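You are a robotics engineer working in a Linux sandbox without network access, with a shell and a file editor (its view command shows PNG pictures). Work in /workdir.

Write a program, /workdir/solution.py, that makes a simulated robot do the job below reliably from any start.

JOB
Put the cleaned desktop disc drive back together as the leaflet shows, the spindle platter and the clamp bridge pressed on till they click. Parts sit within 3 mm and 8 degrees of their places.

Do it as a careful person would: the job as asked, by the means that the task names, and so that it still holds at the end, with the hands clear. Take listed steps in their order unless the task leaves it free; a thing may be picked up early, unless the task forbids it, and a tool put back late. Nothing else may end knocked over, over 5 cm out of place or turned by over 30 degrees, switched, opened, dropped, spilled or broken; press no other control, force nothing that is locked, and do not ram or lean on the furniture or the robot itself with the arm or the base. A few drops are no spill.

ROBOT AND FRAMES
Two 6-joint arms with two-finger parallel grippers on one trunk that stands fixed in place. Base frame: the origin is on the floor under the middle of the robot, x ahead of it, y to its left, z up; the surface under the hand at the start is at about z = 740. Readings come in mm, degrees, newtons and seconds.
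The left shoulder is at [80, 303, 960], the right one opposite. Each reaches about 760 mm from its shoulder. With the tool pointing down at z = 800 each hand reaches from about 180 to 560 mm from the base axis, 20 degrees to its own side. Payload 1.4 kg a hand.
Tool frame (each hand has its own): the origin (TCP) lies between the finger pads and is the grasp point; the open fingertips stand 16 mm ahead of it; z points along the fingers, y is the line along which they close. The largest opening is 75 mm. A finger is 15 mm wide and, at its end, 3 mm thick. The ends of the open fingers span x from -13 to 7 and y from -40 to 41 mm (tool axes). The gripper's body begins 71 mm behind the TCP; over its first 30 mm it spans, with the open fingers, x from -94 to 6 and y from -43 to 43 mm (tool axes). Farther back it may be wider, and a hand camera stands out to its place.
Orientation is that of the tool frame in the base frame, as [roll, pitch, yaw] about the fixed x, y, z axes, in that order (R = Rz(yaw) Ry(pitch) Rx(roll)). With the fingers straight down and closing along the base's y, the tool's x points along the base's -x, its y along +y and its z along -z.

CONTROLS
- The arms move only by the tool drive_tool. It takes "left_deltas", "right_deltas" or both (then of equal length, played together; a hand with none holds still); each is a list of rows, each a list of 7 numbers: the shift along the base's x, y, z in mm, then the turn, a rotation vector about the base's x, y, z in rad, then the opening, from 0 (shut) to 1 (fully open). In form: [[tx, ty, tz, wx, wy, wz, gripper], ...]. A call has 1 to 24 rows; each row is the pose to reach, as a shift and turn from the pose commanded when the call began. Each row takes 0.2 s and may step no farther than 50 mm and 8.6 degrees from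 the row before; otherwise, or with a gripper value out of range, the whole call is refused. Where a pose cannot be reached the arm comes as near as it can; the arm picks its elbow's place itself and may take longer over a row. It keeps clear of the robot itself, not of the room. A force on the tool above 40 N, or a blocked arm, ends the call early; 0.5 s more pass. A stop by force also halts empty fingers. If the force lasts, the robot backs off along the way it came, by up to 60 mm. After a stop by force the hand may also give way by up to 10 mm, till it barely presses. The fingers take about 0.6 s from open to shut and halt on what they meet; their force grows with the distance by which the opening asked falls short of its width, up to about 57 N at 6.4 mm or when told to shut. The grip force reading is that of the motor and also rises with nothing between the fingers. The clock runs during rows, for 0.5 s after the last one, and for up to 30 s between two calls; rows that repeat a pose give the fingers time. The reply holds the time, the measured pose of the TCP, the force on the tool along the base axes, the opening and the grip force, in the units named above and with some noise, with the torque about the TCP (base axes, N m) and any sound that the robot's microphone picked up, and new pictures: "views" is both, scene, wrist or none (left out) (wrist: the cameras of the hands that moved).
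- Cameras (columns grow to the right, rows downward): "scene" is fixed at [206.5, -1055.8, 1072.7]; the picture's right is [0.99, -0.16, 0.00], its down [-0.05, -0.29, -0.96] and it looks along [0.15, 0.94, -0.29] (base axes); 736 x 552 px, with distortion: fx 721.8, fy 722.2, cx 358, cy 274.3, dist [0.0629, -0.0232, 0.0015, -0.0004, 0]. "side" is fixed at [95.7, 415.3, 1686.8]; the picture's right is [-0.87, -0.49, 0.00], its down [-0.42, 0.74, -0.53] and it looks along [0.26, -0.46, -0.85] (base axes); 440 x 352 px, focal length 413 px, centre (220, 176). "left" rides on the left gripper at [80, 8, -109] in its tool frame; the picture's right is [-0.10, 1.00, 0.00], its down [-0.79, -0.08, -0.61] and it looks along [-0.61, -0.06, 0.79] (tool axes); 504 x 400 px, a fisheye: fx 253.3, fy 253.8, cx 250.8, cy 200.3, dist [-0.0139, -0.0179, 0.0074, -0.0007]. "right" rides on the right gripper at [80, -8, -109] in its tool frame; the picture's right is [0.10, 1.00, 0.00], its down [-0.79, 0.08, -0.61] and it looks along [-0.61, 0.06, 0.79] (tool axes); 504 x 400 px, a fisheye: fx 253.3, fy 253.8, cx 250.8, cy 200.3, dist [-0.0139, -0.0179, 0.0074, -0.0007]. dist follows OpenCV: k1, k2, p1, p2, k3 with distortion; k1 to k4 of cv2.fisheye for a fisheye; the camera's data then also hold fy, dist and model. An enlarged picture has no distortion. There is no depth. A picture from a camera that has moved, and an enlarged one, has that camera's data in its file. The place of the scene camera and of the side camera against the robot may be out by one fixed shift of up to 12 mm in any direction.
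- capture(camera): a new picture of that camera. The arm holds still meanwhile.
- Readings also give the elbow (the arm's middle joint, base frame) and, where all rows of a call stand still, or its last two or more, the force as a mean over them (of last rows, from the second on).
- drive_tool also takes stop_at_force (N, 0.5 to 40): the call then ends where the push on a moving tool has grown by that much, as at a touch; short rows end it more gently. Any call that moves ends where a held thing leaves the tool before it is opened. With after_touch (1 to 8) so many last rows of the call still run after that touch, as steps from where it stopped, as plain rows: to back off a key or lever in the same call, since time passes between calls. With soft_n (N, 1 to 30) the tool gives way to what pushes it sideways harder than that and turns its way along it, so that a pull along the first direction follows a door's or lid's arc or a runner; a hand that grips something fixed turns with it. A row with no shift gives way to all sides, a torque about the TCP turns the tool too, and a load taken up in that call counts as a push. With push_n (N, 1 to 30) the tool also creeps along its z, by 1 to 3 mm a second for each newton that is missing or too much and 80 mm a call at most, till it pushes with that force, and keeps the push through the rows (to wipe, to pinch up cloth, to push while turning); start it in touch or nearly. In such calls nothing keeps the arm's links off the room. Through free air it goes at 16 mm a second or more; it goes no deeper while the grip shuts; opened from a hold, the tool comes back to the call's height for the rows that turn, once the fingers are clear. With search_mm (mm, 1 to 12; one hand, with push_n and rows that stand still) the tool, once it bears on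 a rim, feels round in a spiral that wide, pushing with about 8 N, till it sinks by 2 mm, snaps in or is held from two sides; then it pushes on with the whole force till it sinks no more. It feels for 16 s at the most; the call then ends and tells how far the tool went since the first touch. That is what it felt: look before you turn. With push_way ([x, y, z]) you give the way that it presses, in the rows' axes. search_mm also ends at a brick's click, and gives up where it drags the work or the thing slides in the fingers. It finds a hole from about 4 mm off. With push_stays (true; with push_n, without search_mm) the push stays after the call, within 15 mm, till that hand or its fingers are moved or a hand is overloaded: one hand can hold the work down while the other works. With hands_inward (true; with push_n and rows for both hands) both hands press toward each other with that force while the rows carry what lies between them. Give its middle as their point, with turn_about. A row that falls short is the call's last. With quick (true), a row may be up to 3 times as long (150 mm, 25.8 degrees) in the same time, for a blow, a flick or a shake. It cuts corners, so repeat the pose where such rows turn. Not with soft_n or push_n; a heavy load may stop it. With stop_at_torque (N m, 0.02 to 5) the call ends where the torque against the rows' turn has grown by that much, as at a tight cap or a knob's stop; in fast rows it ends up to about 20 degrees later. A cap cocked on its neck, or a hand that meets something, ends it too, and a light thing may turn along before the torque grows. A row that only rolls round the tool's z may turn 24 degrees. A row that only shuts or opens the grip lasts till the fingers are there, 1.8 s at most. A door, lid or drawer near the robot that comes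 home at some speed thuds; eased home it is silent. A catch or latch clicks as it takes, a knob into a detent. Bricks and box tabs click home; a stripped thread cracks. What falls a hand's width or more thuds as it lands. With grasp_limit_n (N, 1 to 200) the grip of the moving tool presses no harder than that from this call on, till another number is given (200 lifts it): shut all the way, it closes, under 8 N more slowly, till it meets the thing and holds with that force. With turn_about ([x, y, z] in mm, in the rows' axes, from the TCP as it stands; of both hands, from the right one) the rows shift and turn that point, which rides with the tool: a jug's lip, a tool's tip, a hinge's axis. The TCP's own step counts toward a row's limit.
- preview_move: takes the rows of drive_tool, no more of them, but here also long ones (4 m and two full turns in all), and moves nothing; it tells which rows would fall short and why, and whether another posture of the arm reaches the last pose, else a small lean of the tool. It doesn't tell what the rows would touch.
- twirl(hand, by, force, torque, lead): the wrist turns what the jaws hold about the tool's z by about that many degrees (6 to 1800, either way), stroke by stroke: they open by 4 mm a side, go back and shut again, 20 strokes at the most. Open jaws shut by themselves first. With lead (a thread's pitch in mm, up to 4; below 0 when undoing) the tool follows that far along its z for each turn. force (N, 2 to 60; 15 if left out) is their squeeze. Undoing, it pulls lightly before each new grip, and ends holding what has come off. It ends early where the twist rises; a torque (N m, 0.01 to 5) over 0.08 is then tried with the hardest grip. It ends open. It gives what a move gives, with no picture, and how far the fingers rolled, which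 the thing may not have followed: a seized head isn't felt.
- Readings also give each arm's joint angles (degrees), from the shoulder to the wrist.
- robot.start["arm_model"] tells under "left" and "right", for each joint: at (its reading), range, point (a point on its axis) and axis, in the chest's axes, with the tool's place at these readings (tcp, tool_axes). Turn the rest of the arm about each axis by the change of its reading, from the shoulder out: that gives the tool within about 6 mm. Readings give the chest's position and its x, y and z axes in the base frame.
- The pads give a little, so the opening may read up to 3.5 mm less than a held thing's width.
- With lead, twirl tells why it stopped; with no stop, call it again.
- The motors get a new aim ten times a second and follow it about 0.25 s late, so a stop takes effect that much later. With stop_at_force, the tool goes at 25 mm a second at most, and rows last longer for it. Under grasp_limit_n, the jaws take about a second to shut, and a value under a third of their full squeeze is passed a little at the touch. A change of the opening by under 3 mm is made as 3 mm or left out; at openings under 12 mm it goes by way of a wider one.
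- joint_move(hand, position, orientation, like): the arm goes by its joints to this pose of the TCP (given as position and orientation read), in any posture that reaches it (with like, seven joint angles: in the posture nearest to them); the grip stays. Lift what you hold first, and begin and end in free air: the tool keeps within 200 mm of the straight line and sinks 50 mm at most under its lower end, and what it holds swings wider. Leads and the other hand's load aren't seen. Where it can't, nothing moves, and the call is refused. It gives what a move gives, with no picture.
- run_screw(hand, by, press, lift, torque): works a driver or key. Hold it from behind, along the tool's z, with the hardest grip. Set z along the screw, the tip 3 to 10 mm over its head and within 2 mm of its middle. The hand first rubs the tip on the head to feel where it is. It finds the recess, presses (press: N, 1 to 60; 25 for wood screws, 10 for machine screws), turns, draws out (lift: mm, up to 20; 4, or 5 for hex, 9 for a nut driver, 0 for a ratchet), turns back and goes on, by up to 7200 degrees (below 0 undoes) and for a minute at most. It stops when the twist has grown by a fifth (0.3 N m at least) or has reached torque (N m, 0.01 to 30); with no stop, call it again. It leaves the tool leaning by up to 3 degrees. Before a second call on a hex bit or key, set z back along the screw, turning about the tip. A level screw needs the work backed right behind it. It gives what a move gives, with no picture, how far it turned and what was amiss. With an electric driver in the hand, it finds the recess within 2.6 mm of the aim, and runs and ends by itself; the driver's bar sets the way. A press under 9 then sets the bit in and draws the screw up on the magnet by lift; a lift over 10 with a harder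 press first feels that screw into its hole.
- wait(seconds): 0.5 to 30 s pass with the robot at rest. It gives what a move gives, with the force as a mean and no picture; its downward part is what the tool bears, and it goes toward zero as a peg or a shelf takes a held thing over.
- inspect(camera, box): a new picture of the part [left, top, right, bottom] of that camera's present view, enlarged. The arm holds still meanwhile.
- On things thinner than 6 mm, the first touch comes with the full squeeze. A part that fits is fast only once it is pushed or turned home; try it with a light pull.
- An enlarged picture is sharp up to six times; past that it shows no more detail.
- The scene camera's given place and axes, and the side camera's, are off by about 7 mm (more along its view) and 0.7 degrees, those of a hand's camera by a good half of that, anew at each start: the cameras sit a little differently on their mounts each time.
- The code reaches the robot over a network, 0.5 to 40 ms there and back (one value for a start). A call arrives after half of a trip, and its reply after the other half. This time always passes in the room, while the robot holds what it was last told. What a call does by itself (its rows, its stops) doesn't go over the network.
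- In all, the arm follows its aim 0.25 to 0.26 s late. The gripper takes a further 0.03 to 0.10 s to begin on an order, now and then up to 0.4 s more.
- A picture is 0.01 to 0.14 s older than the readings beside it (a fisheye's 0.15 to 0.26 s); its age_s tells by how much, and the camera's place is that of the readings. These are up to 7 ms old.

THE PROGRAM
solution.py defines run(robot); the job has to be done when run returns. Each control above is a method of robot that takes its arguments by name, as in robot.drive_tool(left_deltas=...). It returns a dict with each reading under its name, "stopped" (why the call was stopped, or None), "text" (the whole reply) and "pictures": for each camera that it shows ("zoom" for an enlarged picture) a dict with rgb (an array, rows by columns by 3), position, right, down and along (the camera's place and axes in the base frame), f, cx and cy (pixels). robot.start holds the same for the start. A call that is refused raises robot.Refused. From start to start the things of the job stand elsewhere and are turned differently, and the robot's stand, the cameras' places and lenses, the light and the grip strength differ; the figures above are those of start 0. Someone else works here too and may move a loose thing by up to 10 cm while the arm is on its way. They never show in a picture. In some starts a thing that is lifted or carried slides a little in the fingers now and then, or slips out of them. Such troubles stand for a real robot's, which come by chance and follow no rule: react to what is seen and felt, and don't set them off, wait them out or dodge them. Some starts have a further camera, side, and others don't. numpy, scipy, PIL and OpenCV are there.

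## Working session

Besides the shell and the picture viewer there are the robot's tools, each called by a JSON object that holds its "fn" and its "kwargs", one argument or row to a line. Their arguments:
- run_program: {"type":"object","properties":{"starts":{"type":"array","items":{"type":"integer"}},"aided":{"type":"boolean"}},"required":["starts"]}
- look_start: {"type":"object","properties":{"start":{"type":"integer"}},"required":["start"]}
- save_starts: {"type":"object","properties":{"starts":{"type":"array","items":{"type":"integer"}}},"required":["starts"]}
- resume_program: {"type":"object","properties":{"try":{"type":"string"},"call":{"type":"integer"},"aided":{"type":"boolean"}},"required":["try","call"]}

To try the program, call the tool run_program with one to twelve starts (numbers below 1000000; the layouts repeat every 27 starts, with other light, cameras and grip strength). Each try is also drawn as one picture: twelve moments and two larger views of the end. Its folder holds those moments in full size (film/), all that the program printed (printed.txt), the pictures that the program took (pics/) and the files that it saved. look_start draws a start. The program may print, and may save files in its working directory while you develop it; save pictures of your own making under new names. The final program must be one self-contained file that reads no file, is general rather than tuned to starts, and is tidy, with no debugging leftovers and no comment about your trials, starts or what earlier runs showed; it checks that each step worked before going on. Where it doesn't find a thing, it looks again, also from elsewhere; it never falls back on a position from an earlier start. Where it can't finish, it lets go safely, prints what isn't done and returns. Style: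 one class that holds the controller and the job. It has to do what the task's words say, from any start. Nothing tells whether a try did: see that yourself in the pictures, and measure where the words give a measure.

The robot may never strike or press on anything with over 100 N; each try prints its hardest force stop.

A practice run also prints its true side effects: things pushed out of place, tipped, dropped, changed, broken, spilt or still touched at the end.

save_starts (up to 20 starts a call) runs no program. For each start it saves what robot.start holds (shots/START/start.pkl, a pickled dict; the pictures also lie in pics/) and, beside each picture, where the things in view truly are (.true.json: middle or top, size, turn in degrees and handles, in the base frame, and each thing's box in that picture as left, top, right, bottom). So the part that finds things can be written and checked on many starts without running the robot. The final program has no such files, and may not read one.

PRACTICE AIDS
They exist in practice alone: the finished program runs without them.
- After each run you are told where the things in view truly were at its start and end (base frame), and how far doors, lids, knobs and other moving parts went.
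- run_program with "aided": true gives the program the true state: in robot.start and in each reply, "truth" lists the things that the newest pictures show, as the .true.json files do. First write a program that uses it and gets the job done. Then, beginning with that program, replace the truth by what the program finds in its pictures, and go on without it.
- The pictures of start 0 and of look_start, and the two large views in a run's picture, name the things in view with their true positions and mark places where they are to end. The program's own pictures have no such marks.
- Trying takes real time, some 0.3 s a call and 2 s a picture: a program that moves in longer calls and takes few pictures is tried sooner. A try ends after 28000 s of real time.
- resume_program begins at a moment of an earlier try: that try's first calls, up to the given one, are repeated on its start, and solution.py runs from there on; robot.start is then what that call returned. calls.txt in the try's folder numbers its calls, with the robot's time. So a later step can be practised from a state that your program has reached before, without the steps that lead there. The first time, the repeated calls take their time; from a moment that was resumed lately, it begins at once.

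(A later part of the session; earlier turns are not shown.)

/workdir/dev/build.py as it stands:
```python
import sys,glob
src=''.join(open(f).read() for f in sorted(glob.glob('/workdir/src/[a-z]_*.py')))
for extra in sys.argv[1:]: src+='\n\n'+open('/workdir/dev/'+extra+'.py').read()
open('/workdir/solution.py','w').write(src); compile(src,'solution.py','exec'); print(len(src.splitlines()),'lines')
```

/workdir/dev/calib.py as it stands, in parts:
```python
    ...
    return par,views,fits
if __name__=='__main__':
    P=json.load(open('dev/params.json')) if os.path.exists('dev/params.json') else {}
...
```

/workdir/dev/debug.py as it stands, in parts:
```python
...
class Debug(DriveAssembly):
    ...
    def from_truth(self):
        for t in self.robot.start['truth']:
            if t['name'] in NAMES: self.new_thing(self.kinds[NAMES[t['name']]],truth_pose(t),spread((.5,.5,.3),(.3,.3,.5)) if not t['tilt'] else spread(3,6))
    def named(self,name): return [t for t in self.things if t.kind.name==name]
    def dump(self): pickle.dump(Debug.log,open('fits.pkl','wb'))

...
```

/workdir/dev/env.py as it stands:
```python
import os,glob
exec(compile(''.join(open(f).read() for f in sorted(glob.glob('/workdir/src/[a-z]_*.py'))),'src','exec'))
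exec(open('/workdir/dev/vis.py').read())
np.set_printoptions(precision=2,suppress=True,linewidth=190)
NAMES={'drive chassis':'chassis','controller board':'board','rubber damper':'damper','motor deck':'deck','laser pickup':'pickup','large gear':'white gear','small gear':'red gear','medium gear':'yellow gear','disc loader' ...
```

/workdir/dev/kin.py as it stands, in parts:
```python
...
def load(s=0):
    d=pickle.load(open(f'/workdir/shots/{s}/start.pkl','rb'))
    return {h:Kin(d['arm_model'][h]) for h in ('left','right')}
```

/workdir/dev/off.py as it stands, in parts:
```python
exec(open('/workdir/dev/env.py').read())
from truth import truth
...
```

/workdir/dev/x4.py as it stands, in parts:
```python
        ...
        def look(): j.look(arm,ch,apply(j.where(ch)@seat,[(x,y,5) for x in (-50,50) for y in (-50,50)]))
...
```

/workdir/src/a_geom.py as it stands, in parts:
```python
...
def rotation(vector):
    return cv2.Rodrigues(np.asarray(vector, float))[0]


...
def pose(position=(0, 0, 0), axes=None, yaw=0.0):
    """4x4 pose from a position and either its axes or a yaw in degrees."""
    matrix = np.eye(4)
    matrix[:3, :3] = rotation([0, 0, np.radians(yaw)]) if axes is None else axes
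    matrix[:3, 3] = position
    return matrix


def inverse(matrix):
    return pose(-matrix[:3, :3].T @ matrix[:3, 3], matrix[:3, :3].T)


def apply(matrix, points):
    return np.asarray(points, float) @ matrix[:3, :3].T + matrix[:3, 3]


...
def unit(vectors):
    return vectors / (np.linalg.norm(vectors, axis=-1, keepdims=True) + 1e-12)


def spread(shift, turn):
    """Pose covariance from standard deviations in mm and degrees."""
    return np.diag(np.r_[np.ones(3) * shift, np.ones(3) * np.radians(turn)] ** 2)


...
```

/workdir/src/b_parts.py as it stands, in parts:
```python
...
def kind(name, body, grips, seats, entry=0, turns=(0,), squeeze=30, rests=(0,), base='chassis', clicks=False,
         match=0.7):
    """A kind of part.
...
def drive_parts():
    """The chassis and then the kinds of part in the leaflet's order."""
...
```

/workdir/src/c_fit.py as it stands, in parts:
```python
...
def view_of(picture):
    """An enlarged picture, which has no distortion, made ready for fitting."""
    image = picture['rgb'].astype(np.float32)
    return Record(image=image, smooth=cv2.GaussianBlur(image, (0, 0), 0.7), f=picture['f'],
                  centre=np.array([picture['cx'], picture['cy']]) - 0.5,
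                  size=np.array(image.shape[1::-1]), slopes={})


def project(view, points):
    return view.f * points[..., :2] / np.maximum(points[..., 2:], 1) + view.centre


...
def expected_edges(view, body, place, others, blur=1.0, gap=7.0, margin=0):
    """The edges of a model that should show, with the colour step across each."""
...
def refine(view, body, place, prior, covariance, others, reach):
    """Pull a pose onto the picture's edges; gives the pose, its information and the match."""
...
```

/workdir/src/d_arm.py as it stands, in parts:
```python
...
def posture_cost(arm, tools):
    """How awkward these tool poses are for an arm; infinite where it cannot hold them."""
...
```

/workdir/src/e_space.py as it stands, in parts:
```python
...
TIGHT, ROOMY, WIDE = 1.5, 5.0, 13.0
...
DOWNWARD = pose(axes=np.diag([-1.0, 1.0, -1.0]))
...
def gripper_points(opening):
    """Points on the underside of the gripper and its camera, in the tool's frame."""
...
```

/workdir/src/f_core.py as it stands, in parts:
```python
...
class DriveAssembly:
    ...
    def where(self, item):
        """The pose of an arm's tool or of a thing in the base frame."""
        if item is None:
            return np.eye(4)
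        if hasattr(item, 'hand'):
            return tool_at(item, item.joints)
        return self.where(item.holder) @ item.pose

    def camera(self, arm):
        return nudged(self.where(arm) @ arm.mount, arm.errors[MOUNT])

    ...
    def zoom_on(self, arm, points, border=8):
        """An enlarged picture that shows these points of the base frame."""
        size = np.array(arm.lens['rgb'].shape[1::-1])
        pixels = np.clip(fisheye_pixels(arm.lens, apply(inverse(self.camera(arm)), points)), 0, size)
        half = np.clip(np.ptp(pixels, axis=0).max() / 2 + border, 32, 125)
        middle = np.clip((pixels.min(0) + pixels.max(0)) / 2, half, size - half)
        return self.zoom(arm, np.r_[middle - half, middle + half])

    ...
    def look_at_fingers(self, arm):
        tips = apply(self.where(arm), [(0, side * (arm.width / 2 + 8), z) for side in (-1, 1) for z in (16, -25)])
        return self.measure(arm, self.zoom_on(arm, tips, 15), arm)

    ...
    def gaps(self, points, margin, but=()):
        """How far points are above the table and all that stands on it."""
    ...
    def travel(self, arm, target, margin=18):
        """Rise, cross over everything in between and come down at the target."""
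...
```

View /workdir/view/a.png

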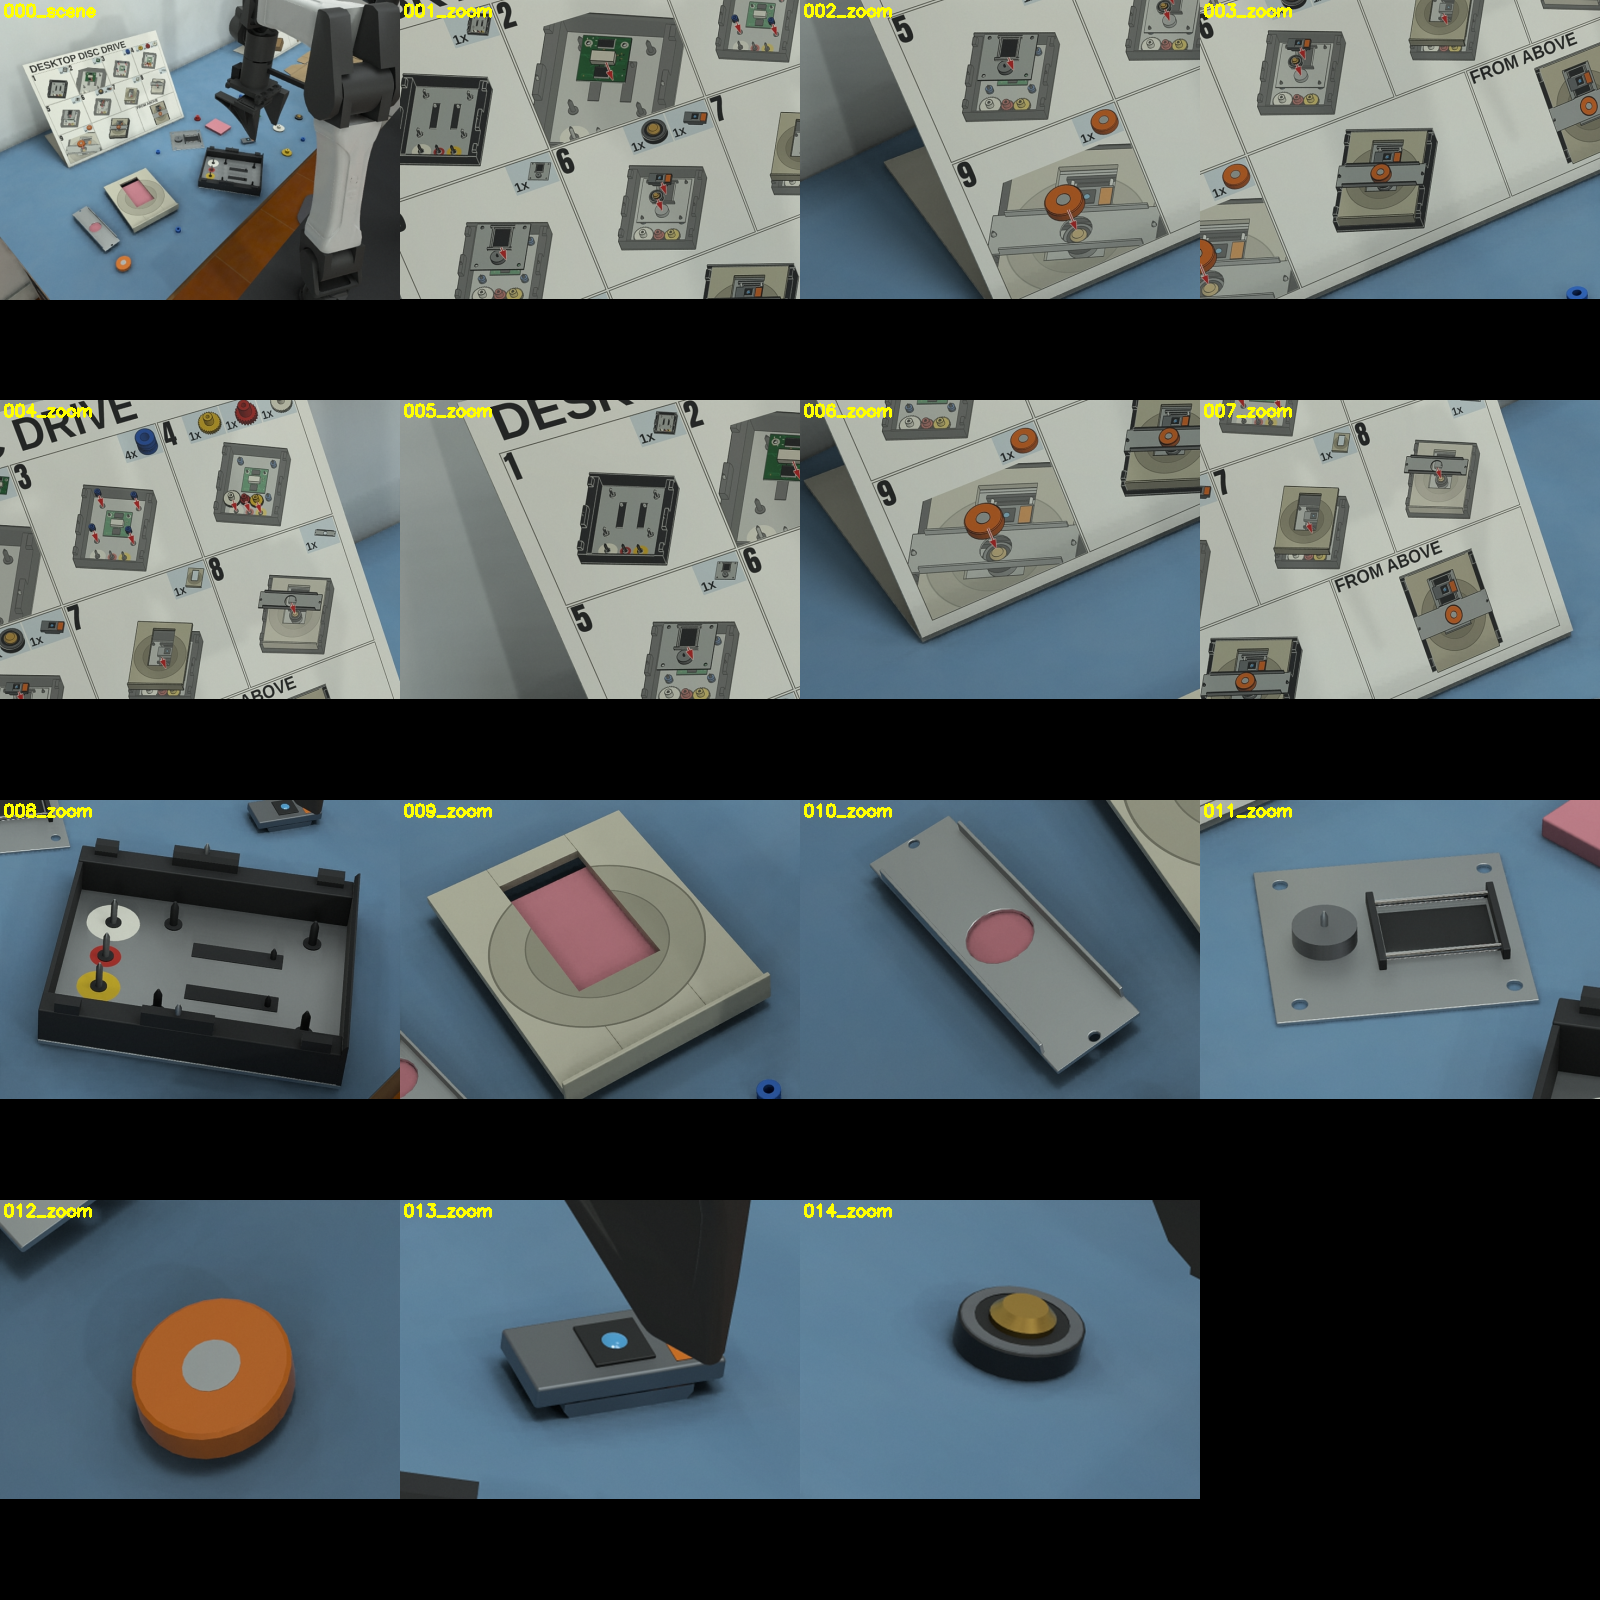

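```bash
cd /workdir; cat > solution.py <<'E'
import cv2, numpy as np
def run(robot):
    for i,box in enumerate([[255,150,340,215],[262,160,330,211],[205,185,300,255],[180,150,270,218]]):
        p=robot.inspect(camera='scene',box=box)['pictures']['zoom']
        cv2.imwrite('z%d.png'%i,p['rgb'][...,::-1]); print(p['rgb'].shape)
E
python3 -c "
import json;print(json.load(open('runs/004_start4/pics/007_zoom.json')))"
```

```text
{'position': [34.0, 658.4, 1432.9], 'right': [-0.7322, -0.6811, 0.0], 'down': [-0.4445, 0.4779, -0.7576], 'along': [0.516, -0.5547, -0.6527], 'f': 3119.0, 'cx': 783.0, 'cy': 722.1, 'age_s': 0.023}
```

View /workdir/runs/004_start4/pics/000_scene.png

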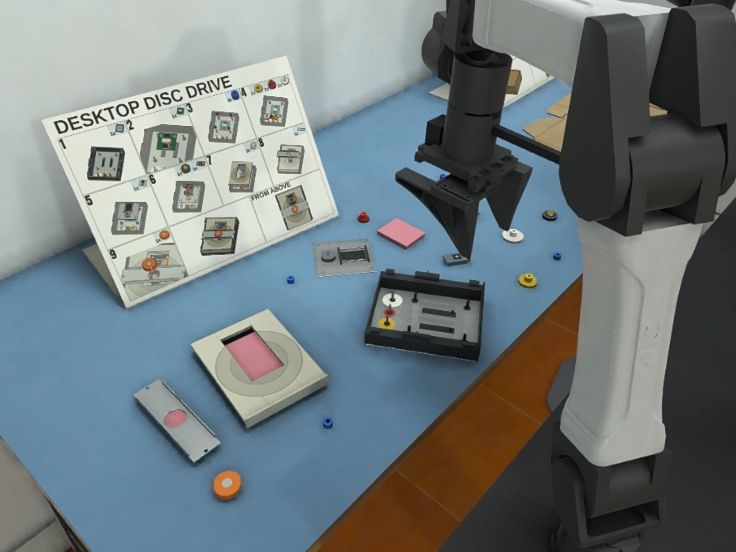

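```bash
cd /workdir; python3 -c "
import cv2
im=cv2.imread('runs/004_start4/pics/007_zoom.png'); print(im.shape)
c=im[240:520,340:620]; c=cv2.resize(c,None,fx=4,fy=4,interpolation=cv2.INTER_CUBIC); cv2.imwrite('view/a.png',c)
"
```

```text
(550, 736, 3)
```

View /workdir/view/a.png

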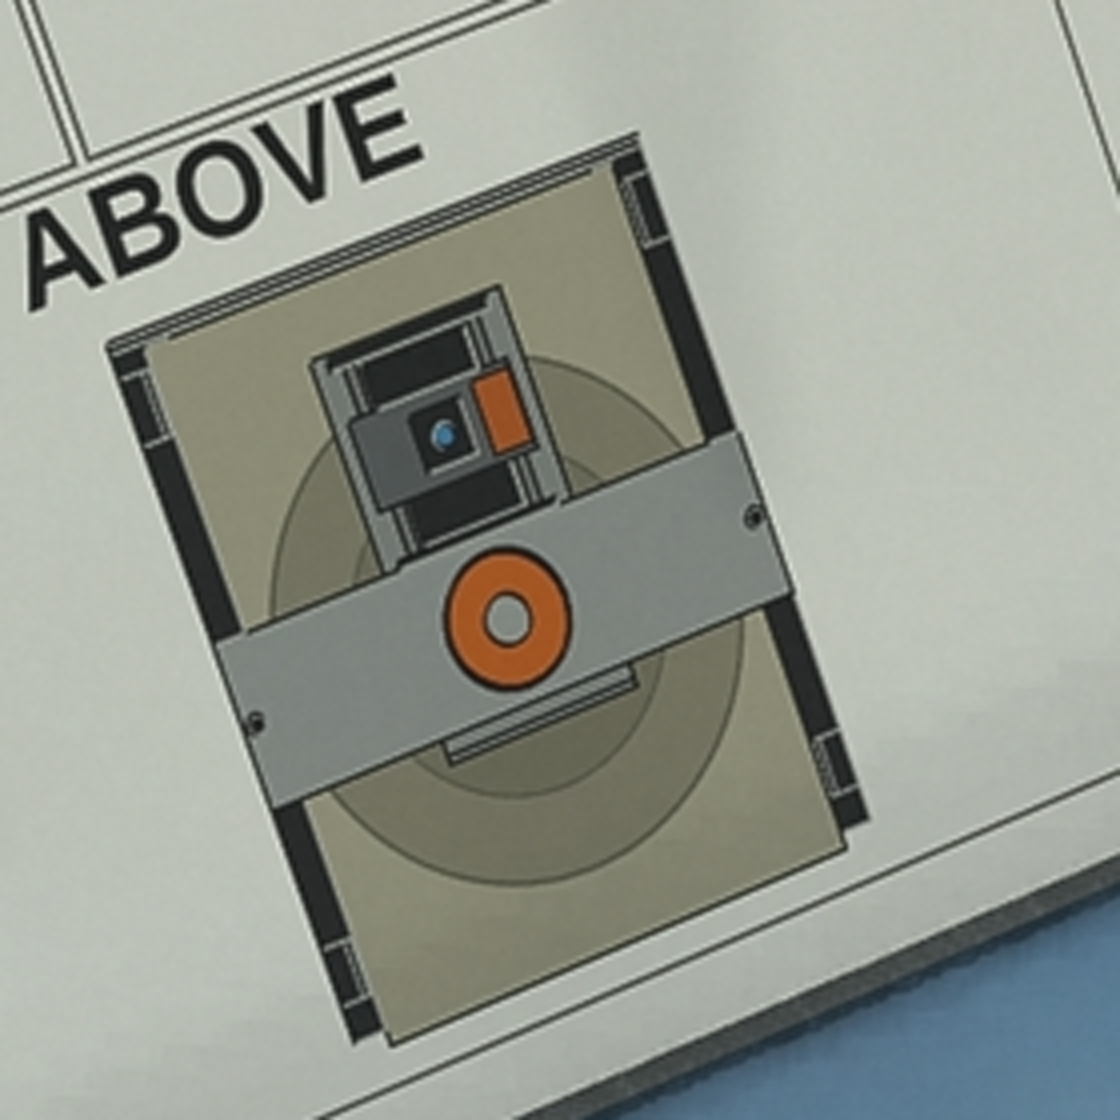

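```bash
cd /workdir; python3 -c "
import cv2,numpy as np
np.set_printoptions(precision=1,suppress=True)
H=cv2.getPerspectiveTransform(np.float32([(108,344),(637,133),(868,820),(353,1043)]),np.float32([(-73,85),(73,85),(73,-85),(-73,-85)]))
for n,p in dict(lens=(443,434),clamp=(508,618),lf=(391,1047),rf=(846,848),w1=(311,361),w2=(499,286),w3=(637,683),w4=(452,765),pinl=(256,722),pinr=(754,516),p1=(350,420),p2=(505,358),p3=(538,448),p4=(381,511),lrear=(147,345)).items(): print(n,cv2.perspectiveTransform(np.float32([[p]]),H)[0,0])
"
```

```text
lens [-0.  37.3]
clamp [ 0.4 -7.9]
lf [-64.2 -89.4]
rf [ 65.1 -89.1]
w1 [-25.9  64.2]
w2 [26.1 64.1]
w3 [ 26.8 -33.6]
w4 [-25.6 -34.4]
pinl [-69.3  -7.6]
pinr [70. -8.]
p1 [-21.4  48.4]
p2 [21.5 48.2]
p3 [22.1 26. ]
p4 [-21.5  26.3]
lrear [-63.8  81.5]
```

```bash
cd /workdir
cat > solution.py <<'E'
import time,os
def run(robot):
    t=time.time()
    for i in range(6): robot.inspect(camera='left',box=[100,100,300,300])
    t1=time.time()
    robot.wait(seconds=10)
    print('begin %.1f insp %.1f wait %.1f'%(t%10000,t1-t,time.time()-t1),os.getpid(),os.cpu_count())
E
```

```text
(no output)
```

{"fn": "run_program", "kwargs": {
  "starts": [1,2,3,5],
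  "aided": true
}}

```text
start 1: the program ran to its end; ended at 11 s after 7 calls; force stops 0; side effects: none; picture: runs/014_start1/film.png
truly, at the start (base frame, mm): drive chassis middle [585.0, -37.0, 762.0], turned 173.0 degrees; controller board middle [475.0, -360.0, 753.0], turned -107.0 degrees; rubber damper middle [465.0, -58.0, 744.0], turned 169.0 degrees; rubber damper middle [450.0, -288.0, 744.0], turned -173.0 degrees; rubber damper middle [495.0, -465.0, 745.0], turned 114.0 degrees; rubber damper middle [611.0, -176.0, 744.0], turned -84.0 degrees; motor deck middle [514.0, -496.0, 754.0], turned 107.0 degrees; laser pickup middle [425.0, -188.0, 745.0], turned 105.0 degrees; large gear middle [392.0, -4.0, 747.0], turned -38.0 degrees; small gear middle [387.0, -481.0, 747.0], turned -54.0 degrees; medium gear middle [348.0, -207.0, 747.0], turned 116.0 degrees; disc loader middle [552.0, 180.0, 756.0], turned -89.0 degrees; clamp disc middle [429.0, 163.0, 746.0], turned 166.0 degrees; spindle platter middle [744.0, -285.0, 745.0], turned 61.0 degrees; clamp bridge middle [451.0, 320.0, 753.0], turned -18.0 degrees; antistatic pad middle [475.0, -360.0, 744.0], turned -107.0 degrees
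truly, at the end (base frame, mm): drive chassis middle [585.0, -37.0, 762.0], turned 173.0 degrees; controller board middle [475.0, -360.0, 753.0], turned -107.0 degrees; rubber damper middle [465.0, -58.0, 744.0], turned 169.0 degrees; rubber damper middle [450.0, -288.0, 744.0], turned -173.0 degrees; rubber damper middle [495.0, -465.0, 745.0], turned 114.0 degrees; rubber damper middle [611.0, -176.0, 744.0], turned -84.0 degrees; motor deck middle [514.0, -496.0, 754.0], turned 107.0 degrees; laser pickup middle [425.0, -188.0, 745.0], turned 105.0 degrees; large gear middle [392.0, -4.0, 747.0], turned -38.0 degrees; small gear middle [387.0, -481.0, 747.0], turned -54.0 degrees; medium gear middle [348.0, -207.0, 747.0], turned 116.0 degrees; disc loader middle [552.0, 180.0, 756.0], turned -89.0 degrees; clamp disc middle [429.0, 163.0, 746.0], turned 166.0 degrees; spindle platter middle [744.0, -285.0, 745.0], turned 61.0 degrees; clamp bridge middle [451.0, 320.0, 753.0], turned -18.0 degrees; antistatic pad middle [475.0, -360.0, 744.0], turned -107.0 degrees
begin 2776.5 insp 4.4 wait 4.7 2875 2

start 2: the program ran to its end; ended at 11 s after 7 calls; force stops 0; side effects: none; picture: runs/014_start2/film.png
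truly, at the start (base frame, mm): drive chassis middle [517.0, -28.0, 762.0], turned -1.0 degrees; controller board middle [618.0, -300.0, 753.0], turned -82.0 degrees; rubber damper middle [290.0, -219.0, 744.0], turned 95.0 degrees; rubber damper middle [444.0, -290.0, 744.0], turned 43.0 degrees; rubber damper middle [357.0, -270.0, 744.0], turned -159.0 degrees; rubber damper middle [655.0, -246.0, 744.0], turned -172.0 degrees; motor deck middle [316.0, -34.0, 748.0], turned 83.0 degrees; laser pickup middle [399.0, -201.0, 745.0], turned -74.0 degrees; large gear middle [329.0, -453.0, 747.0], turned 16.0 degrees; small gear middle [493.0, -321.0, 747.0], turned -143.0 degrees; medium gear middle [468.0, -159.0, 747.0], turned 115.0 degrees; disc loader middle [465.0, 193.0, 756.0], turned -80.0 degrees; clamp disc middle [310.0, 60.0, 746.0], turned -104.0 degrees; spindle platter middle [532.0, -467.0, 745.0], turned -29.0 degrees; clamp bridge middle [481.0, 372.0, 753.0], turned -13.0 degrees; antistatic pad middle [543.0, -185.0, 745.0], turned -90.0 degrees
truly, at the end (base frame, mm): drive chassis middle [517.0, -28.0, 762.0], turned -1.0 degrees; controller board middle [618.0, -300.0, 753.0], turned -82.0 degrees; rubber damper middle [290.0, -219.0, 744.0], turned 95.0 degrees; rubber damper middle [444.0, -290.0, 744.0], turned 43.0 degrees; rubber damper middle [357.0, -270.0, 744.0], turned -159.0 degrees; rubber damper middle [655.0, -246.0, 744.0], turned -172.0 degrees; motor deck middle [316.0, -34.0, 748.0], turned 83.0 degrees; laser pickup middle [399.0, -201.0, 745.0], turned -74.0 degrees; large gear middle [329.0, -453.0, 747.0], turned 16.0 degrees; small gear middle [493.0, -321.0, 747.0], turned -143.0 degrees; medium gear middle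 [468.0, -159.0, 747.0], turned 115.0 degrees; disc loader middle [465.0, 193.0, 756.0], turned -80.0 degrees; clamp disc middle [310.0, 60.0, 746.0], turned -104.0 degrees; spindle platter middle [532.0, -467.0, 745.0], turned -29.0 degrees; clamp bridge middle [481.0, 372.0, 753.0], turned -13.0 degrees; antistatic pad middle [543.0, -185.0, 745.0], turned -90.0 degrees
begin 2776.5 insp 4.5 wait 5.3 2869 2

start 3: the program ran to its end; ended at 11 s after 7 calls; force stops 0; side effects: none; picture: runs/014_start3/film.png
truly, at the start (base frame, mm): drive chassis middle [464.0, 74.0, 762.0], turned -95.0 degrees; controller board middle [551.0, -214.0, 753.0], turned -77.0 degrees; rubber damper middle [579.0, 74.0, 744.0], turned -55.0 degrees; rubber damper middle [456.0, -291.0, 744.0], turned 45.0 degrees; rubber damper middle [302.0, 74.0, 744.0], turned -43.0 degrees; rubber damper middle [543.0, -397.0, 744.0], turned -41.0 degrees; motor deck middle [385.0, -384.0, 748.0], turned 142.0 degrees; laser pickup middle [388.0, -225.0, 745.0], turned 97.0 degrees; large gear middle [531.0, -62.0, 747.0], turned 45.0 degrees; small gear middle [320.0, -120.0, 747.0], turned 47.0 degrees; medium gear middle [470.0, -231.0, 747.0], turned 41.0 degrees; disc loader middle [484.0, 280.0, 756.0], turned -86.0 degrees; clamp disc middle [312.0, 306.0, 746.0], turned -67.0 degrees; spindle platter middle [648.0, -289.0, 745.0], turned 32.0 degrees; clamp bridge middle [501.0, 413.0, 753.0], turned -7.0 degrees; antistatic pad middle [551.0, -214.0, 744.0], turned -77.0 degrees
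truly, at the end (base frame, mm): drive chassis middle [464.0, 74.0, 762.0], turned -95.0 degrees; controller board middle [551.0, -214.0, 753.0], turned -77.0 degrees; rubber damper middle [579.0, 74.0, 744.0], turned -55.0 degrees; rubber damper middle [456.0, -291.0, 744.0], turned 45.0 degrees; rubber damper middle [302.0, 74.0, 744.0], turned -43.0 degrees; rubber damper middle [543.0, -397.0, 744.0], turned -41.0 degrees; motor deck middle [385.0, -384.0, 748.0], turned 142.0 degrees; laser pickup middle [388.0, -225.0, 745.0], turned 97.0 degrees; large gear middle [531.0, -62.0, 747.0], turned 45.0 degrees; small gear middle [320.0, -120.0, 747.0], turned 47.0 degrees; medium gear middle [470.0, -231.0, 747.0], turned 41.0 degrees; disc loader middle [484.0, 280.0, 756.0], turned -86.0 degrees; clamp disc middle [312.0, 306.0, 746.0], turned -67.0 degrees; spindle platter middle [648.0, -289.0, 745.0], turned 32.0 degrees; clamp bridge middle [501.0, 413.0, 753.0], turned -7.0 degrees; antistatic pad middle [551.0, -214.0, 744.0], turned -77.0 degrees
begin 2777.5 insp 4.3 wait 4.7 2889 2

start 5: the program ran to its end; ended at 11 s after 7 calls; force stops 0; side effects: none; picture: runs/014_start5/film.png
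truly, at the start (base frame, mm): drive chassis middle [486.0, 135.0, 762.0], turned 94.0 degrees; controller board middle [498.0, -215.0, 753.0], turned -90.0 degrees; rubber damper middle [428.0, -235.0, 744.0], turned 154.0 degrees; rubber damper middle [391.0, 14.0, 744.0], turned -122.0 degrees; rubber damper middle [243.0, 182.0, 744.0], turned -2.0 degrees; rubber damper middle [299.0, 97.0, 744.0], turned 73.0 degrees; motor deck middle [503.0, -107.0, 758.0], turned -24.0 degrees; laser pickup middle [496.0, -349.0, 745.0], turned 13.0 degrees; large gear middle [391.0, -335.0, 747.0], turned -100.0 degrees; small gear middle [246.0, -79.0, 747.0], turned -91.0 degrees; medium gear middle [333.0, -211.0, 747.0], turned 144.0 degrees; disc loader middle [421.0, 304.0, 756.0], turned -96.0 degrees; clamp disc middle [337.0, -10.0, 746.0], turned 15.0 degrees; spindle platter middle [277.0, -26.0, 745.0], turned 143.0 degrees; clamp bridge middle [403.0, 475.0, 753.0], turned -24.0 degrees; antistatic pad middle [527.0, -85.0, 745.0], turned -101.0 degrees
truly, at the end (base frame, mm): drive chassis middle [486.0, 135.0, 762.0], turned 94.0 degrees; controller board middle [498.0, -215.0, 753.0], turned -90.0 degrees; rubber damper middle [428.0, -235.0, 744.0], turned 154.0 degrees; rubber damper middle [391.0, 14.0, 744.0], turned -122.0 degrees; rubber damper middle [243.0, 182.0, 744.0], turned -2.0 degrees; rubber damper middle [299.0, 97.0, 744.0], turned 73.0 degrees; motor deck middle [503.0, -107.0, 758.0], turned -24.0 degrees; laser pickup middle [496.0, -349.0, 745.0], turned 13.0 degrees; large gear middle [391.0, -335.0, 747.0], turned -100.0 degrees; small gear middle [246.0, -79.0, 747.0], turned -91.0 degrees; medium gear middle [333.0, -211.0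, 747.0], turned 144.0 degrees; disc loader middle [421.0, 304.0, 756.0], turned -96.0 degrees; clamp disc middle [337.0, -10.0, 746.0], turned 15.0 degrees; spindle platter middle [277.0, -26.0, 745.0], turned 143.0 degrees; clamp bridge middle [403.0, 475.0, 753.0], turned -24.0 degrees; antistatic pad middle [527.0, -85.0, 745.0], turned -101.0 degrees
begin 2776.9 insp 5.1 wait 5.2 2881 2
```

```bash
cd /workdir
cat > dev/x5.py <<'E'
def run(robot):
    j=Debug(robot); j.from_truth(); ch=j.named('chassis')[0]; Debug.verbose=False; out=[]
    def aim(arm,point,tilt,dist):
        # camera looks at point from dist, tool leaning by tilt (negative: camera more level)
        best=None
        for yaw in range(0,360,10):
            T=pose(yaw=yaw)@pose(axes=rotation([0,-np.radians(tilt),0]))@DOWNWARD
            cam=T@arm.mount; ray=cam[:3,:3]@unit(np.array([0,-.25,1.]))
            T[:3,3]=point-ray*dist-cam[:3,3]
            c=posture_cost(arm,T)
            if j.gaps(apply(T,gripper_points(75)),ROOMY).min()>6 and (best is None or c<best[0]): best=(c,T)
        return best
    def shots(thing,targets,views):
        for tilt,dist in views:
          for name,pts,size in targets:
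            P=apply(j.where(thing),pts); c=P.mean(0)
            opts=[(aim(a,c,tilt,dist),a) for a in j.arms[1:]]; opts=[(o,a) for o,a in opts if o and np.isfinite(o[0])]
            if not opts: print('no',name,tilt); continue
            (cost,T),arm=opts[0]; j.travel(arm,T); j.look(arm,thing); j.look(arm,thing,apply(j.where(thing),np.array(pts).mean(0)+np.array([(x,y,0) for x in (-45,45) for y in (-45,45)])))
            for p in pts:
                q=apply(j.where(thing),np.array(p)+np.array([(x,y,z) for x in (-size,size) for y in (-size,size) for z in (-size,size)]))
                v=j.zoom_on(arm,q,0); out.append(dict(name=name,kind=thing.kind.name,p=p,image=v.image.astype(np.uint8),f=v.f,centre=v.centre,place=inverse(j.camera(arm))@j.where(thing)))
    try:
        j.look_at_fingers(j.arms[1])
        shots(ch,[('boardpin',[(20,40,6),(-20,40,6),(38,62,12),(-38,62,12)],8),('shaft',[(24,-58,12),(-2,-58,12),(-32,-58,12),(38,-22,12),(-38,-22,12)],10),('bridgepin',[(69.5,-8,39)],8),('bridgepin',[(-69.5,-8,39)],8)],[(0,190),(-25,190)])
        shots(j.named('deck')[0],[('deck',[(0,-27,9),(38,43,1),(-38,-41,1),(17,18,4),(-17,0,4)],10)],[(0,170),(-25,170)])
        for n in ('board','damper','yellow gear','red gear','white gear','platter','pickup','clamp'):
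            t=min(j.named(n),key=lambda t:np.linalg.norm(t.pose[:2,3]-[380,-280]))
            shots(t,[(n,[(20,20,1),(0,0,3)] if n=='board' else [tuple(t.kind.body.centre)],min(16,t.kind.body.radius*.7))],[(10,170),(-25,170)])
    finally: pickle.dump(out,open('close.pkl','wb')); j.dump()
E
export OMP_NUM_THREADS=1 OPENBLAS_NUM_THREADS=1; python3 dev/build.py debug x5
```

```text
1191 lines
```

{"fn": "run_program", "kwargs": {
  "starts": [21,2,3],
  "aided": true
}}

```text
start 21: the program ran to its end; ended at 135 s after 130 calls; force stops 0; side effects: none; picture: runs/015_start21/film.png
truly, at the start (base frame, mm): drive chassis middle [454.0, -10.0, 762.0], turned 94.0 degrees; controller board middle [550.0, -380.0, 753.0], turned -126.0 degrees; rubber damper middle [464.0, -364.0, 744.0], turned 13.0 degrees; rubber damper middle [313.0, -369.0, 744.0], turned 78.0 degrees; rubber damper middle [573.0, -79.0, 744.0], turned -46.0 degrees; rubber damper middle [618.0, -262.0, 744.0], turned -11.0 degrees; motor deck middle [416.0, -259.0, 754.0], turned -36.0 degrees; laser pickup middle [467.0, -439.0, 745.0], turned -93.0 degrees; large gear middle [549.0, -157.0, 747.0], turned 77.0 degrees; small gear middle [560.0, -480.0, 747.0], turned 136.0 degrees; medium gear middle [314.0, -46.0, 747.0], turned 176.0 degrees; disc loader middle [546.0, 171.0, 756.0], turned -83.0 degrees; clamp disc middle [619.0, -100.0, 746.0], turned -21.0 degrees; spindle platter middle [409.0, -450.0, 745.0], turned 133.0 degrees; clamp bridge middle [471.0, 293.0, 753.0], turned -7.0 degrees; antistatic pad middle [471.0, 293.0, 744.0], turned -97.0 degrees
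truly, at the end (base frame, mm): drive chassis middle [454.0, -10.0, 762.0], turned 94.0 degrees; controller board middle [550.0, -380.0, 753.0], turned -126.0 degrees; rubber damper middle [464.0, -364.0, 744.0], turned 13.0 degrees; rubber damper middle [313.0, -369.0, 744.0], turned 78.0 degrees; rubber damper middle [573.0, -79.0, 744.0], turned -46.0 degrees; rubber damper middle [618.0, -262.0, 744.0], turned -11.0 degrees; motor deck middle [416.0, -259.0, 754.0], turned -36.0 degrees; laser pickup middle [467.0, -439.0, 745.0], turned -93.0 degrees; large gear middle [549.0, -157.0, 747.0], turned 77.0 degrees; small gear middle [560.0, -480.0, 747.0], turned 136.0 degrees; medium gear middle [314.0, -46.0, 747.0], turned 176.0 degrees; disc loader middle [546.0, 171.0, 756.0], turned -83.0 degrees; clamp disc middle [619.0, -100.0, 746.0], turned -21.0 degrees; spindle platter middle [409.0, -450.0, 745.0], turned 133.0 degrees; clamp bridge middle [471.0, 293.0, 753.0], turned -7.0 degrees; leaflet middle [772.0, -38.0, 873.0], turned -85.0 degrees
no red gear 10
no clamp 10

start 2: the program ran to its end; ended at 80 s after 115 calls; force stops 0; side effects: none; picture: runs/015_start2/film.png
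truly, at the start (base frame, mm): drive chassis middle [517.0, -28.0, 762.0], turned -1.0 degrees; controller board middle [618.0, -300.0, 753.0], turned -82.0 degrees; rubber damper middle [290.0, -219.0, 744.0], turned 95.0 degrees; rubber damper middle [444.0, -290.0, 744.0], turned 43.0 degrees; rubber damper middle [357.0, -270.0, 744.0], turned -159.0 degrees; rubber damper middle [655.0, -246.0, 744.0], turned -172.0 degrees; motor deck middle [316.0, -34.0, 748.0], turned 83.0 degrees; laser pickup middle [399.0, -201.0, 745.0], turned -74.0 degrees; large gear middle [329.0, -453.0, 747.0], turned 16.0 degrees; small gear middle [493.0, -321.0, 747.0], turned -143.0 degrees; medium gear middle [468.0, -159.0, 747.0], turned 115.0 degrees; disc loader middle [465.0, 193.0, 756.0], turned -80.0 degrees; clamp disc middle [310.0, 60.0, 746.0], turned -104.0 degrees; spindle platter middle [532.0, -467.0, 745.0], turned -29.0 degrees; clamp bridge middle [481.0, 372.0, 753.0], turned -13.0 degrees; antistatic pad middle [543.0, -185.0, 745.0], turned -90.0 degrees
truly, at the end (base frame, mm): drive chassis middle [517.0, -28.0, 762.0], turned -1.0 degrees; controller board middle [618.0, -300.0, 753.0], turned -82.0 degrees; rubber damper middle [290.0, -219.0, 744.0], turned 95.0 degrees; rubber damper middle [444.0, -290.0, 744.0], turned 43.0 degrees; rubber damper middle [357.0, -270.0, 744.0], turned -159.0 degrees; rubber damper middle [655.0, -246.0, 744.0], turned -172.0 degrees; motor deck middle [316.0, -34.0, 748.0], turned 83.0 degrees; laser pickup middle [399.0, -201.0, 745.0], turned -74.0 degrees; large gear middle [329.0, -453.0, 747.0], turned 16.0 degrees; small gear middle [493.0, -321.0, 747.0], turned -143.0 degrees; medium gear middle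 [468.0, -159.0, 747.0], turned 115.0 degrees; disc loader middle [465.0, 193.0, 756.0], turned -80.0 degrees; clamp disc middle [310.0, 60.0, 746.0], turned -104.0 degrees; spindle platter middle [532.0, -467.0, 745.0], turned -29.0 degrees; clamp bridge middle [481.0, 372.0, 753.0], turned -13.0 degrees; antistatic pad middle [469.0, 193.0, 747.0], turned -80.0 degrees
truly, parts that move: flat return box lid flap turns from 90 (shut) to 0 (open) degrees: 0 at the start, 0 to 0 on the way, 0 at the end
no boardpin 0
no bridgepin 0
no board 10

start 3: the program ran to its end; ended at 105 s after 111 calls; force stops 0; side effects: none; picture: runs/015_start3/film.png
truly, at the start (base frame, mm): drive chassis middle [464.0, 74.0, 762.0], turned -95.0 degrees; controller board middle [551.0, -214.0, 753.0], turned -77.0 degrees; rubber damper middle [579.0, 74.0, 744.0], turned -55.0 degrees; rubber damper middle [456.0, -291.0, 744.0], turned 45.0 degrees; rubber damper middle [302.0, 74.0, 744.0], turned -43.0 degrees; rubber damper middle [543.0, -397.0, 744.0], turned -41.0 degrees; motor deck middle [385.0, -384.0, 748.0], turned 142.0 degrees; laser pickup middle [388.0, -225.0, 745.0], turned 97.0 degrees; large gear middle [531.0, -62.0, 747.0], turned 45.0 degrees; small gear middle [320.0, -120.0, 747.0], turned 47.0 degrees; medium gear middle [470.0, -231.0, 747.0], turned 41.0 degrees; disc loader middle [484.0, 280.0, 756.0], turned -86.0 degrees; clamp disc middle [312.0, 306.0, 746.0], turned -67.0 degrees; spindle platter middle [648.0, -289.0, 745.0], turned 32.0 degrees; clamp bridge middle [501.0, 413.0, 753.0], turned -7.0 degrees; antistatic pad middle [551.0, -214.0, 744.0], turned -77.0 degrees
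truly, at the end (base frame, mm): drive chassis middle [464.0, 74.0, 762.0], turned -95.0 degrees; controller board middle [551.0, -214.0, 753.0], turned -77.0 degrees; rubber damper middle [456.0, -291.0, 744.0], turned 45.0 degrees; rubber damper middle [302.0, 74.0, 744.0], turned -43.0 degrees; rubber damper middle [543.0, -397.0, 744.0], turned -41.0 degrees; motor deck middle [385.0, -384.0, 748.0], turned 142.0 degrees; laser pickup middle [388.0, -225.0, 745.0], turned 97.0 degrees; large gear middle [531.0, -62.0, 747.0], turned 45.0 degrees; small gear middle [320.0, -120.0, 747.0], turned 47.0 degrees; medium gear middle [419.0, -184.0, 747.0], turned 55.0 degrees; disc loader middle [484.0, 280.0, 756.0], turned -86.0 degrees; clamp disc middle [312.0, 306.0, 746.0], turned -67.0 degrees; spindle platter middle [648.0, -289.0, 745.0], turned 32.0 degrees; clamp bridge middle [501.0, 413.0, 753.0], turned -7.0 degrees; antistatic pad middle [551.0, -214.0, 744.0], turned -77.0 degrees; antistatic pad middle [543.0, -135.0, 745.0], turned -90.0 degrees
no boardpin 0
no bridgepin 0
no platter 10
no clamp 10
no clamp -25
```

```bash
cd /workdir; export OMP_NUM_THREADS=1 OPENBLAS_NUM_THREADS=1; cat > dev/close.py <<'E'
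exec(open('/workdir/dev/env.py').read())
K={k.name:k for k in drive_parts()}
def sheet(names,runs,maxn=12,cols=4,size=440,overlay=True,skip=0,step=1):
    ims=[]
    for r in runs:
        for c in pickle.load(open(f'/workdir/runs/{r}/close.pkl','rb')):
            if c['name'] not in names: continue
            v=view_of(dict(rgb=c['image'],f=c['f'],cx=c['centre'][0]+.5,cy=c['centre'][1]+.5)); body=K[c['kind']].body
            f=refine(v,body,c['place'],c['place'],spread(1,.2),[],8); P=f.place if f else c['place']
            px=project(v,apply(P,np.array(c['p']))); sc=v.f/np.linalg.norm(apply(P,np.array(c['p']))); h=int(sc*(11 if c['kind']=='chassis' else 15 if c['kind'] in('deck','board') else body.radius*1.05))
            z=size/(2*h); M=np.array([[z,0,size/2-z*px[0]],[0,z,size/2-z*px[1]]])
            im=cv2.warpAffine((255*(v.image[...,::-1]/255)**.6).astype(np.uint8),M,(size,size),flags=cv2.INTER_CUBIC)
            if overlay:
                e=expected_edges(v,body,P,[],gap=3.)
                for p in e.pixels: cv2.circle(im,tuple(np.rint((p*z+M[:,2])*16).astype(int)),12,(0,255,0),-1,cv2.LINE_AA,4)
            eye=inverse(P)[:3,3]-c['p']; cv2.putText(im,'%s %s el%.0f %.1fpx/mm'%(c['name'],tuple(np.round(c['p']).astype(int).tolist()),np.degrees(np.arcsin(unit(eye)[2])),sc*z),(3,14),0,.45,(0,255,255))
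            ims.append(im)
    print(len(ims)); ims=ims[skip::step][:maxn]
    while len(ims)%cols: ims.append(ims[0]*0)
    cv2.imwrite('/workdir/view/a.png',np.vstack([np.hstack(ims[i:i+cols]) for i in range(0,len(ims),cols)]))
if __name__=='__main__': exec(sys.argv[1])
E
timeout 100 python3 dev/close.py "sheet(['boardpin','shaft','bridgepin'],['015_start21'],skip=11)"
```

```text
22
```

View /workdir/view/a.png

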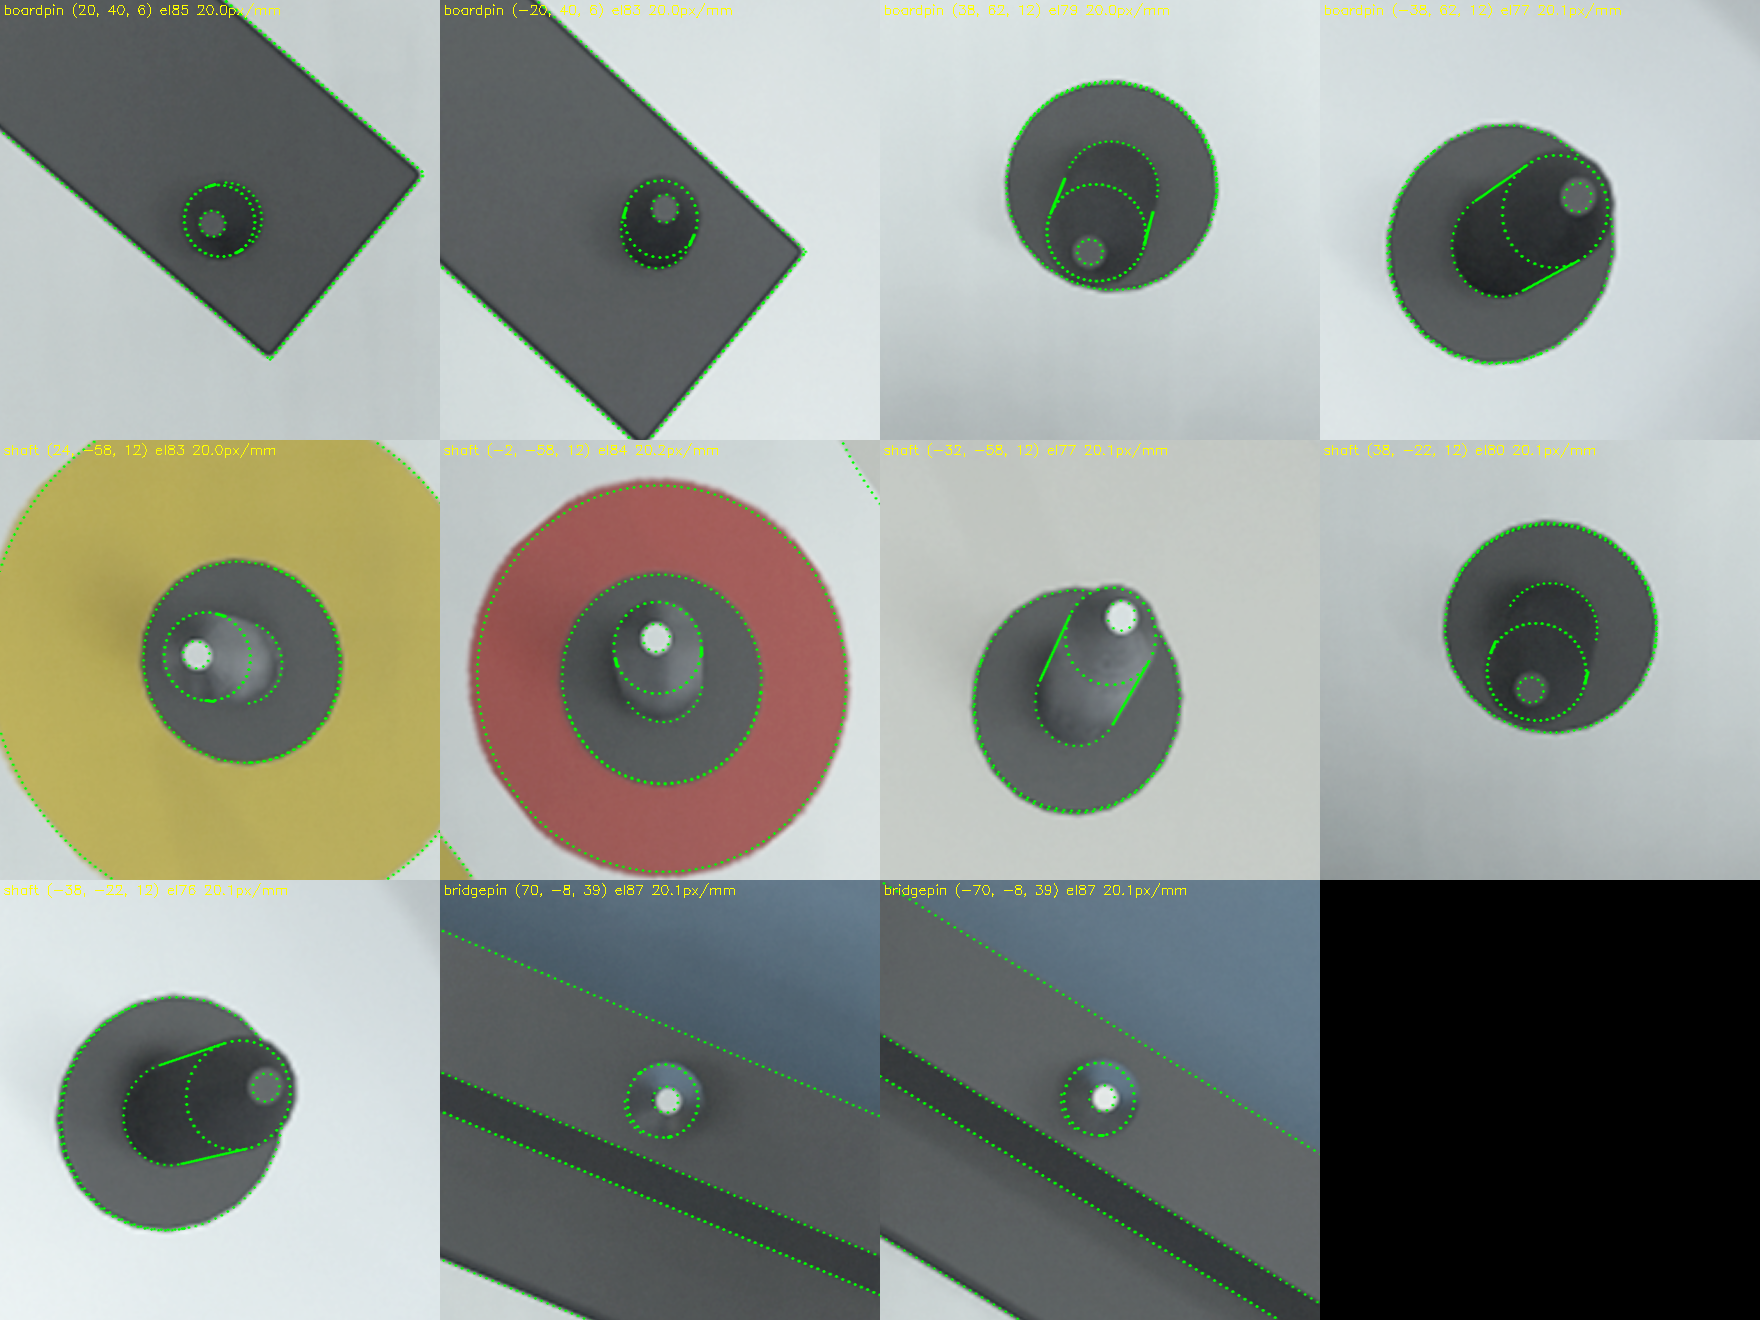

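```bash
cd /workdir; export OMP_NUM_THREADS=1 OPENBLAS_NUM_THREADS=1; timeout 100 python3 dev/close.py "sheet(['boardpin','shaft','bridgepin'],['015_start21'],maxn=11,size=400)"
```

```text
22
```

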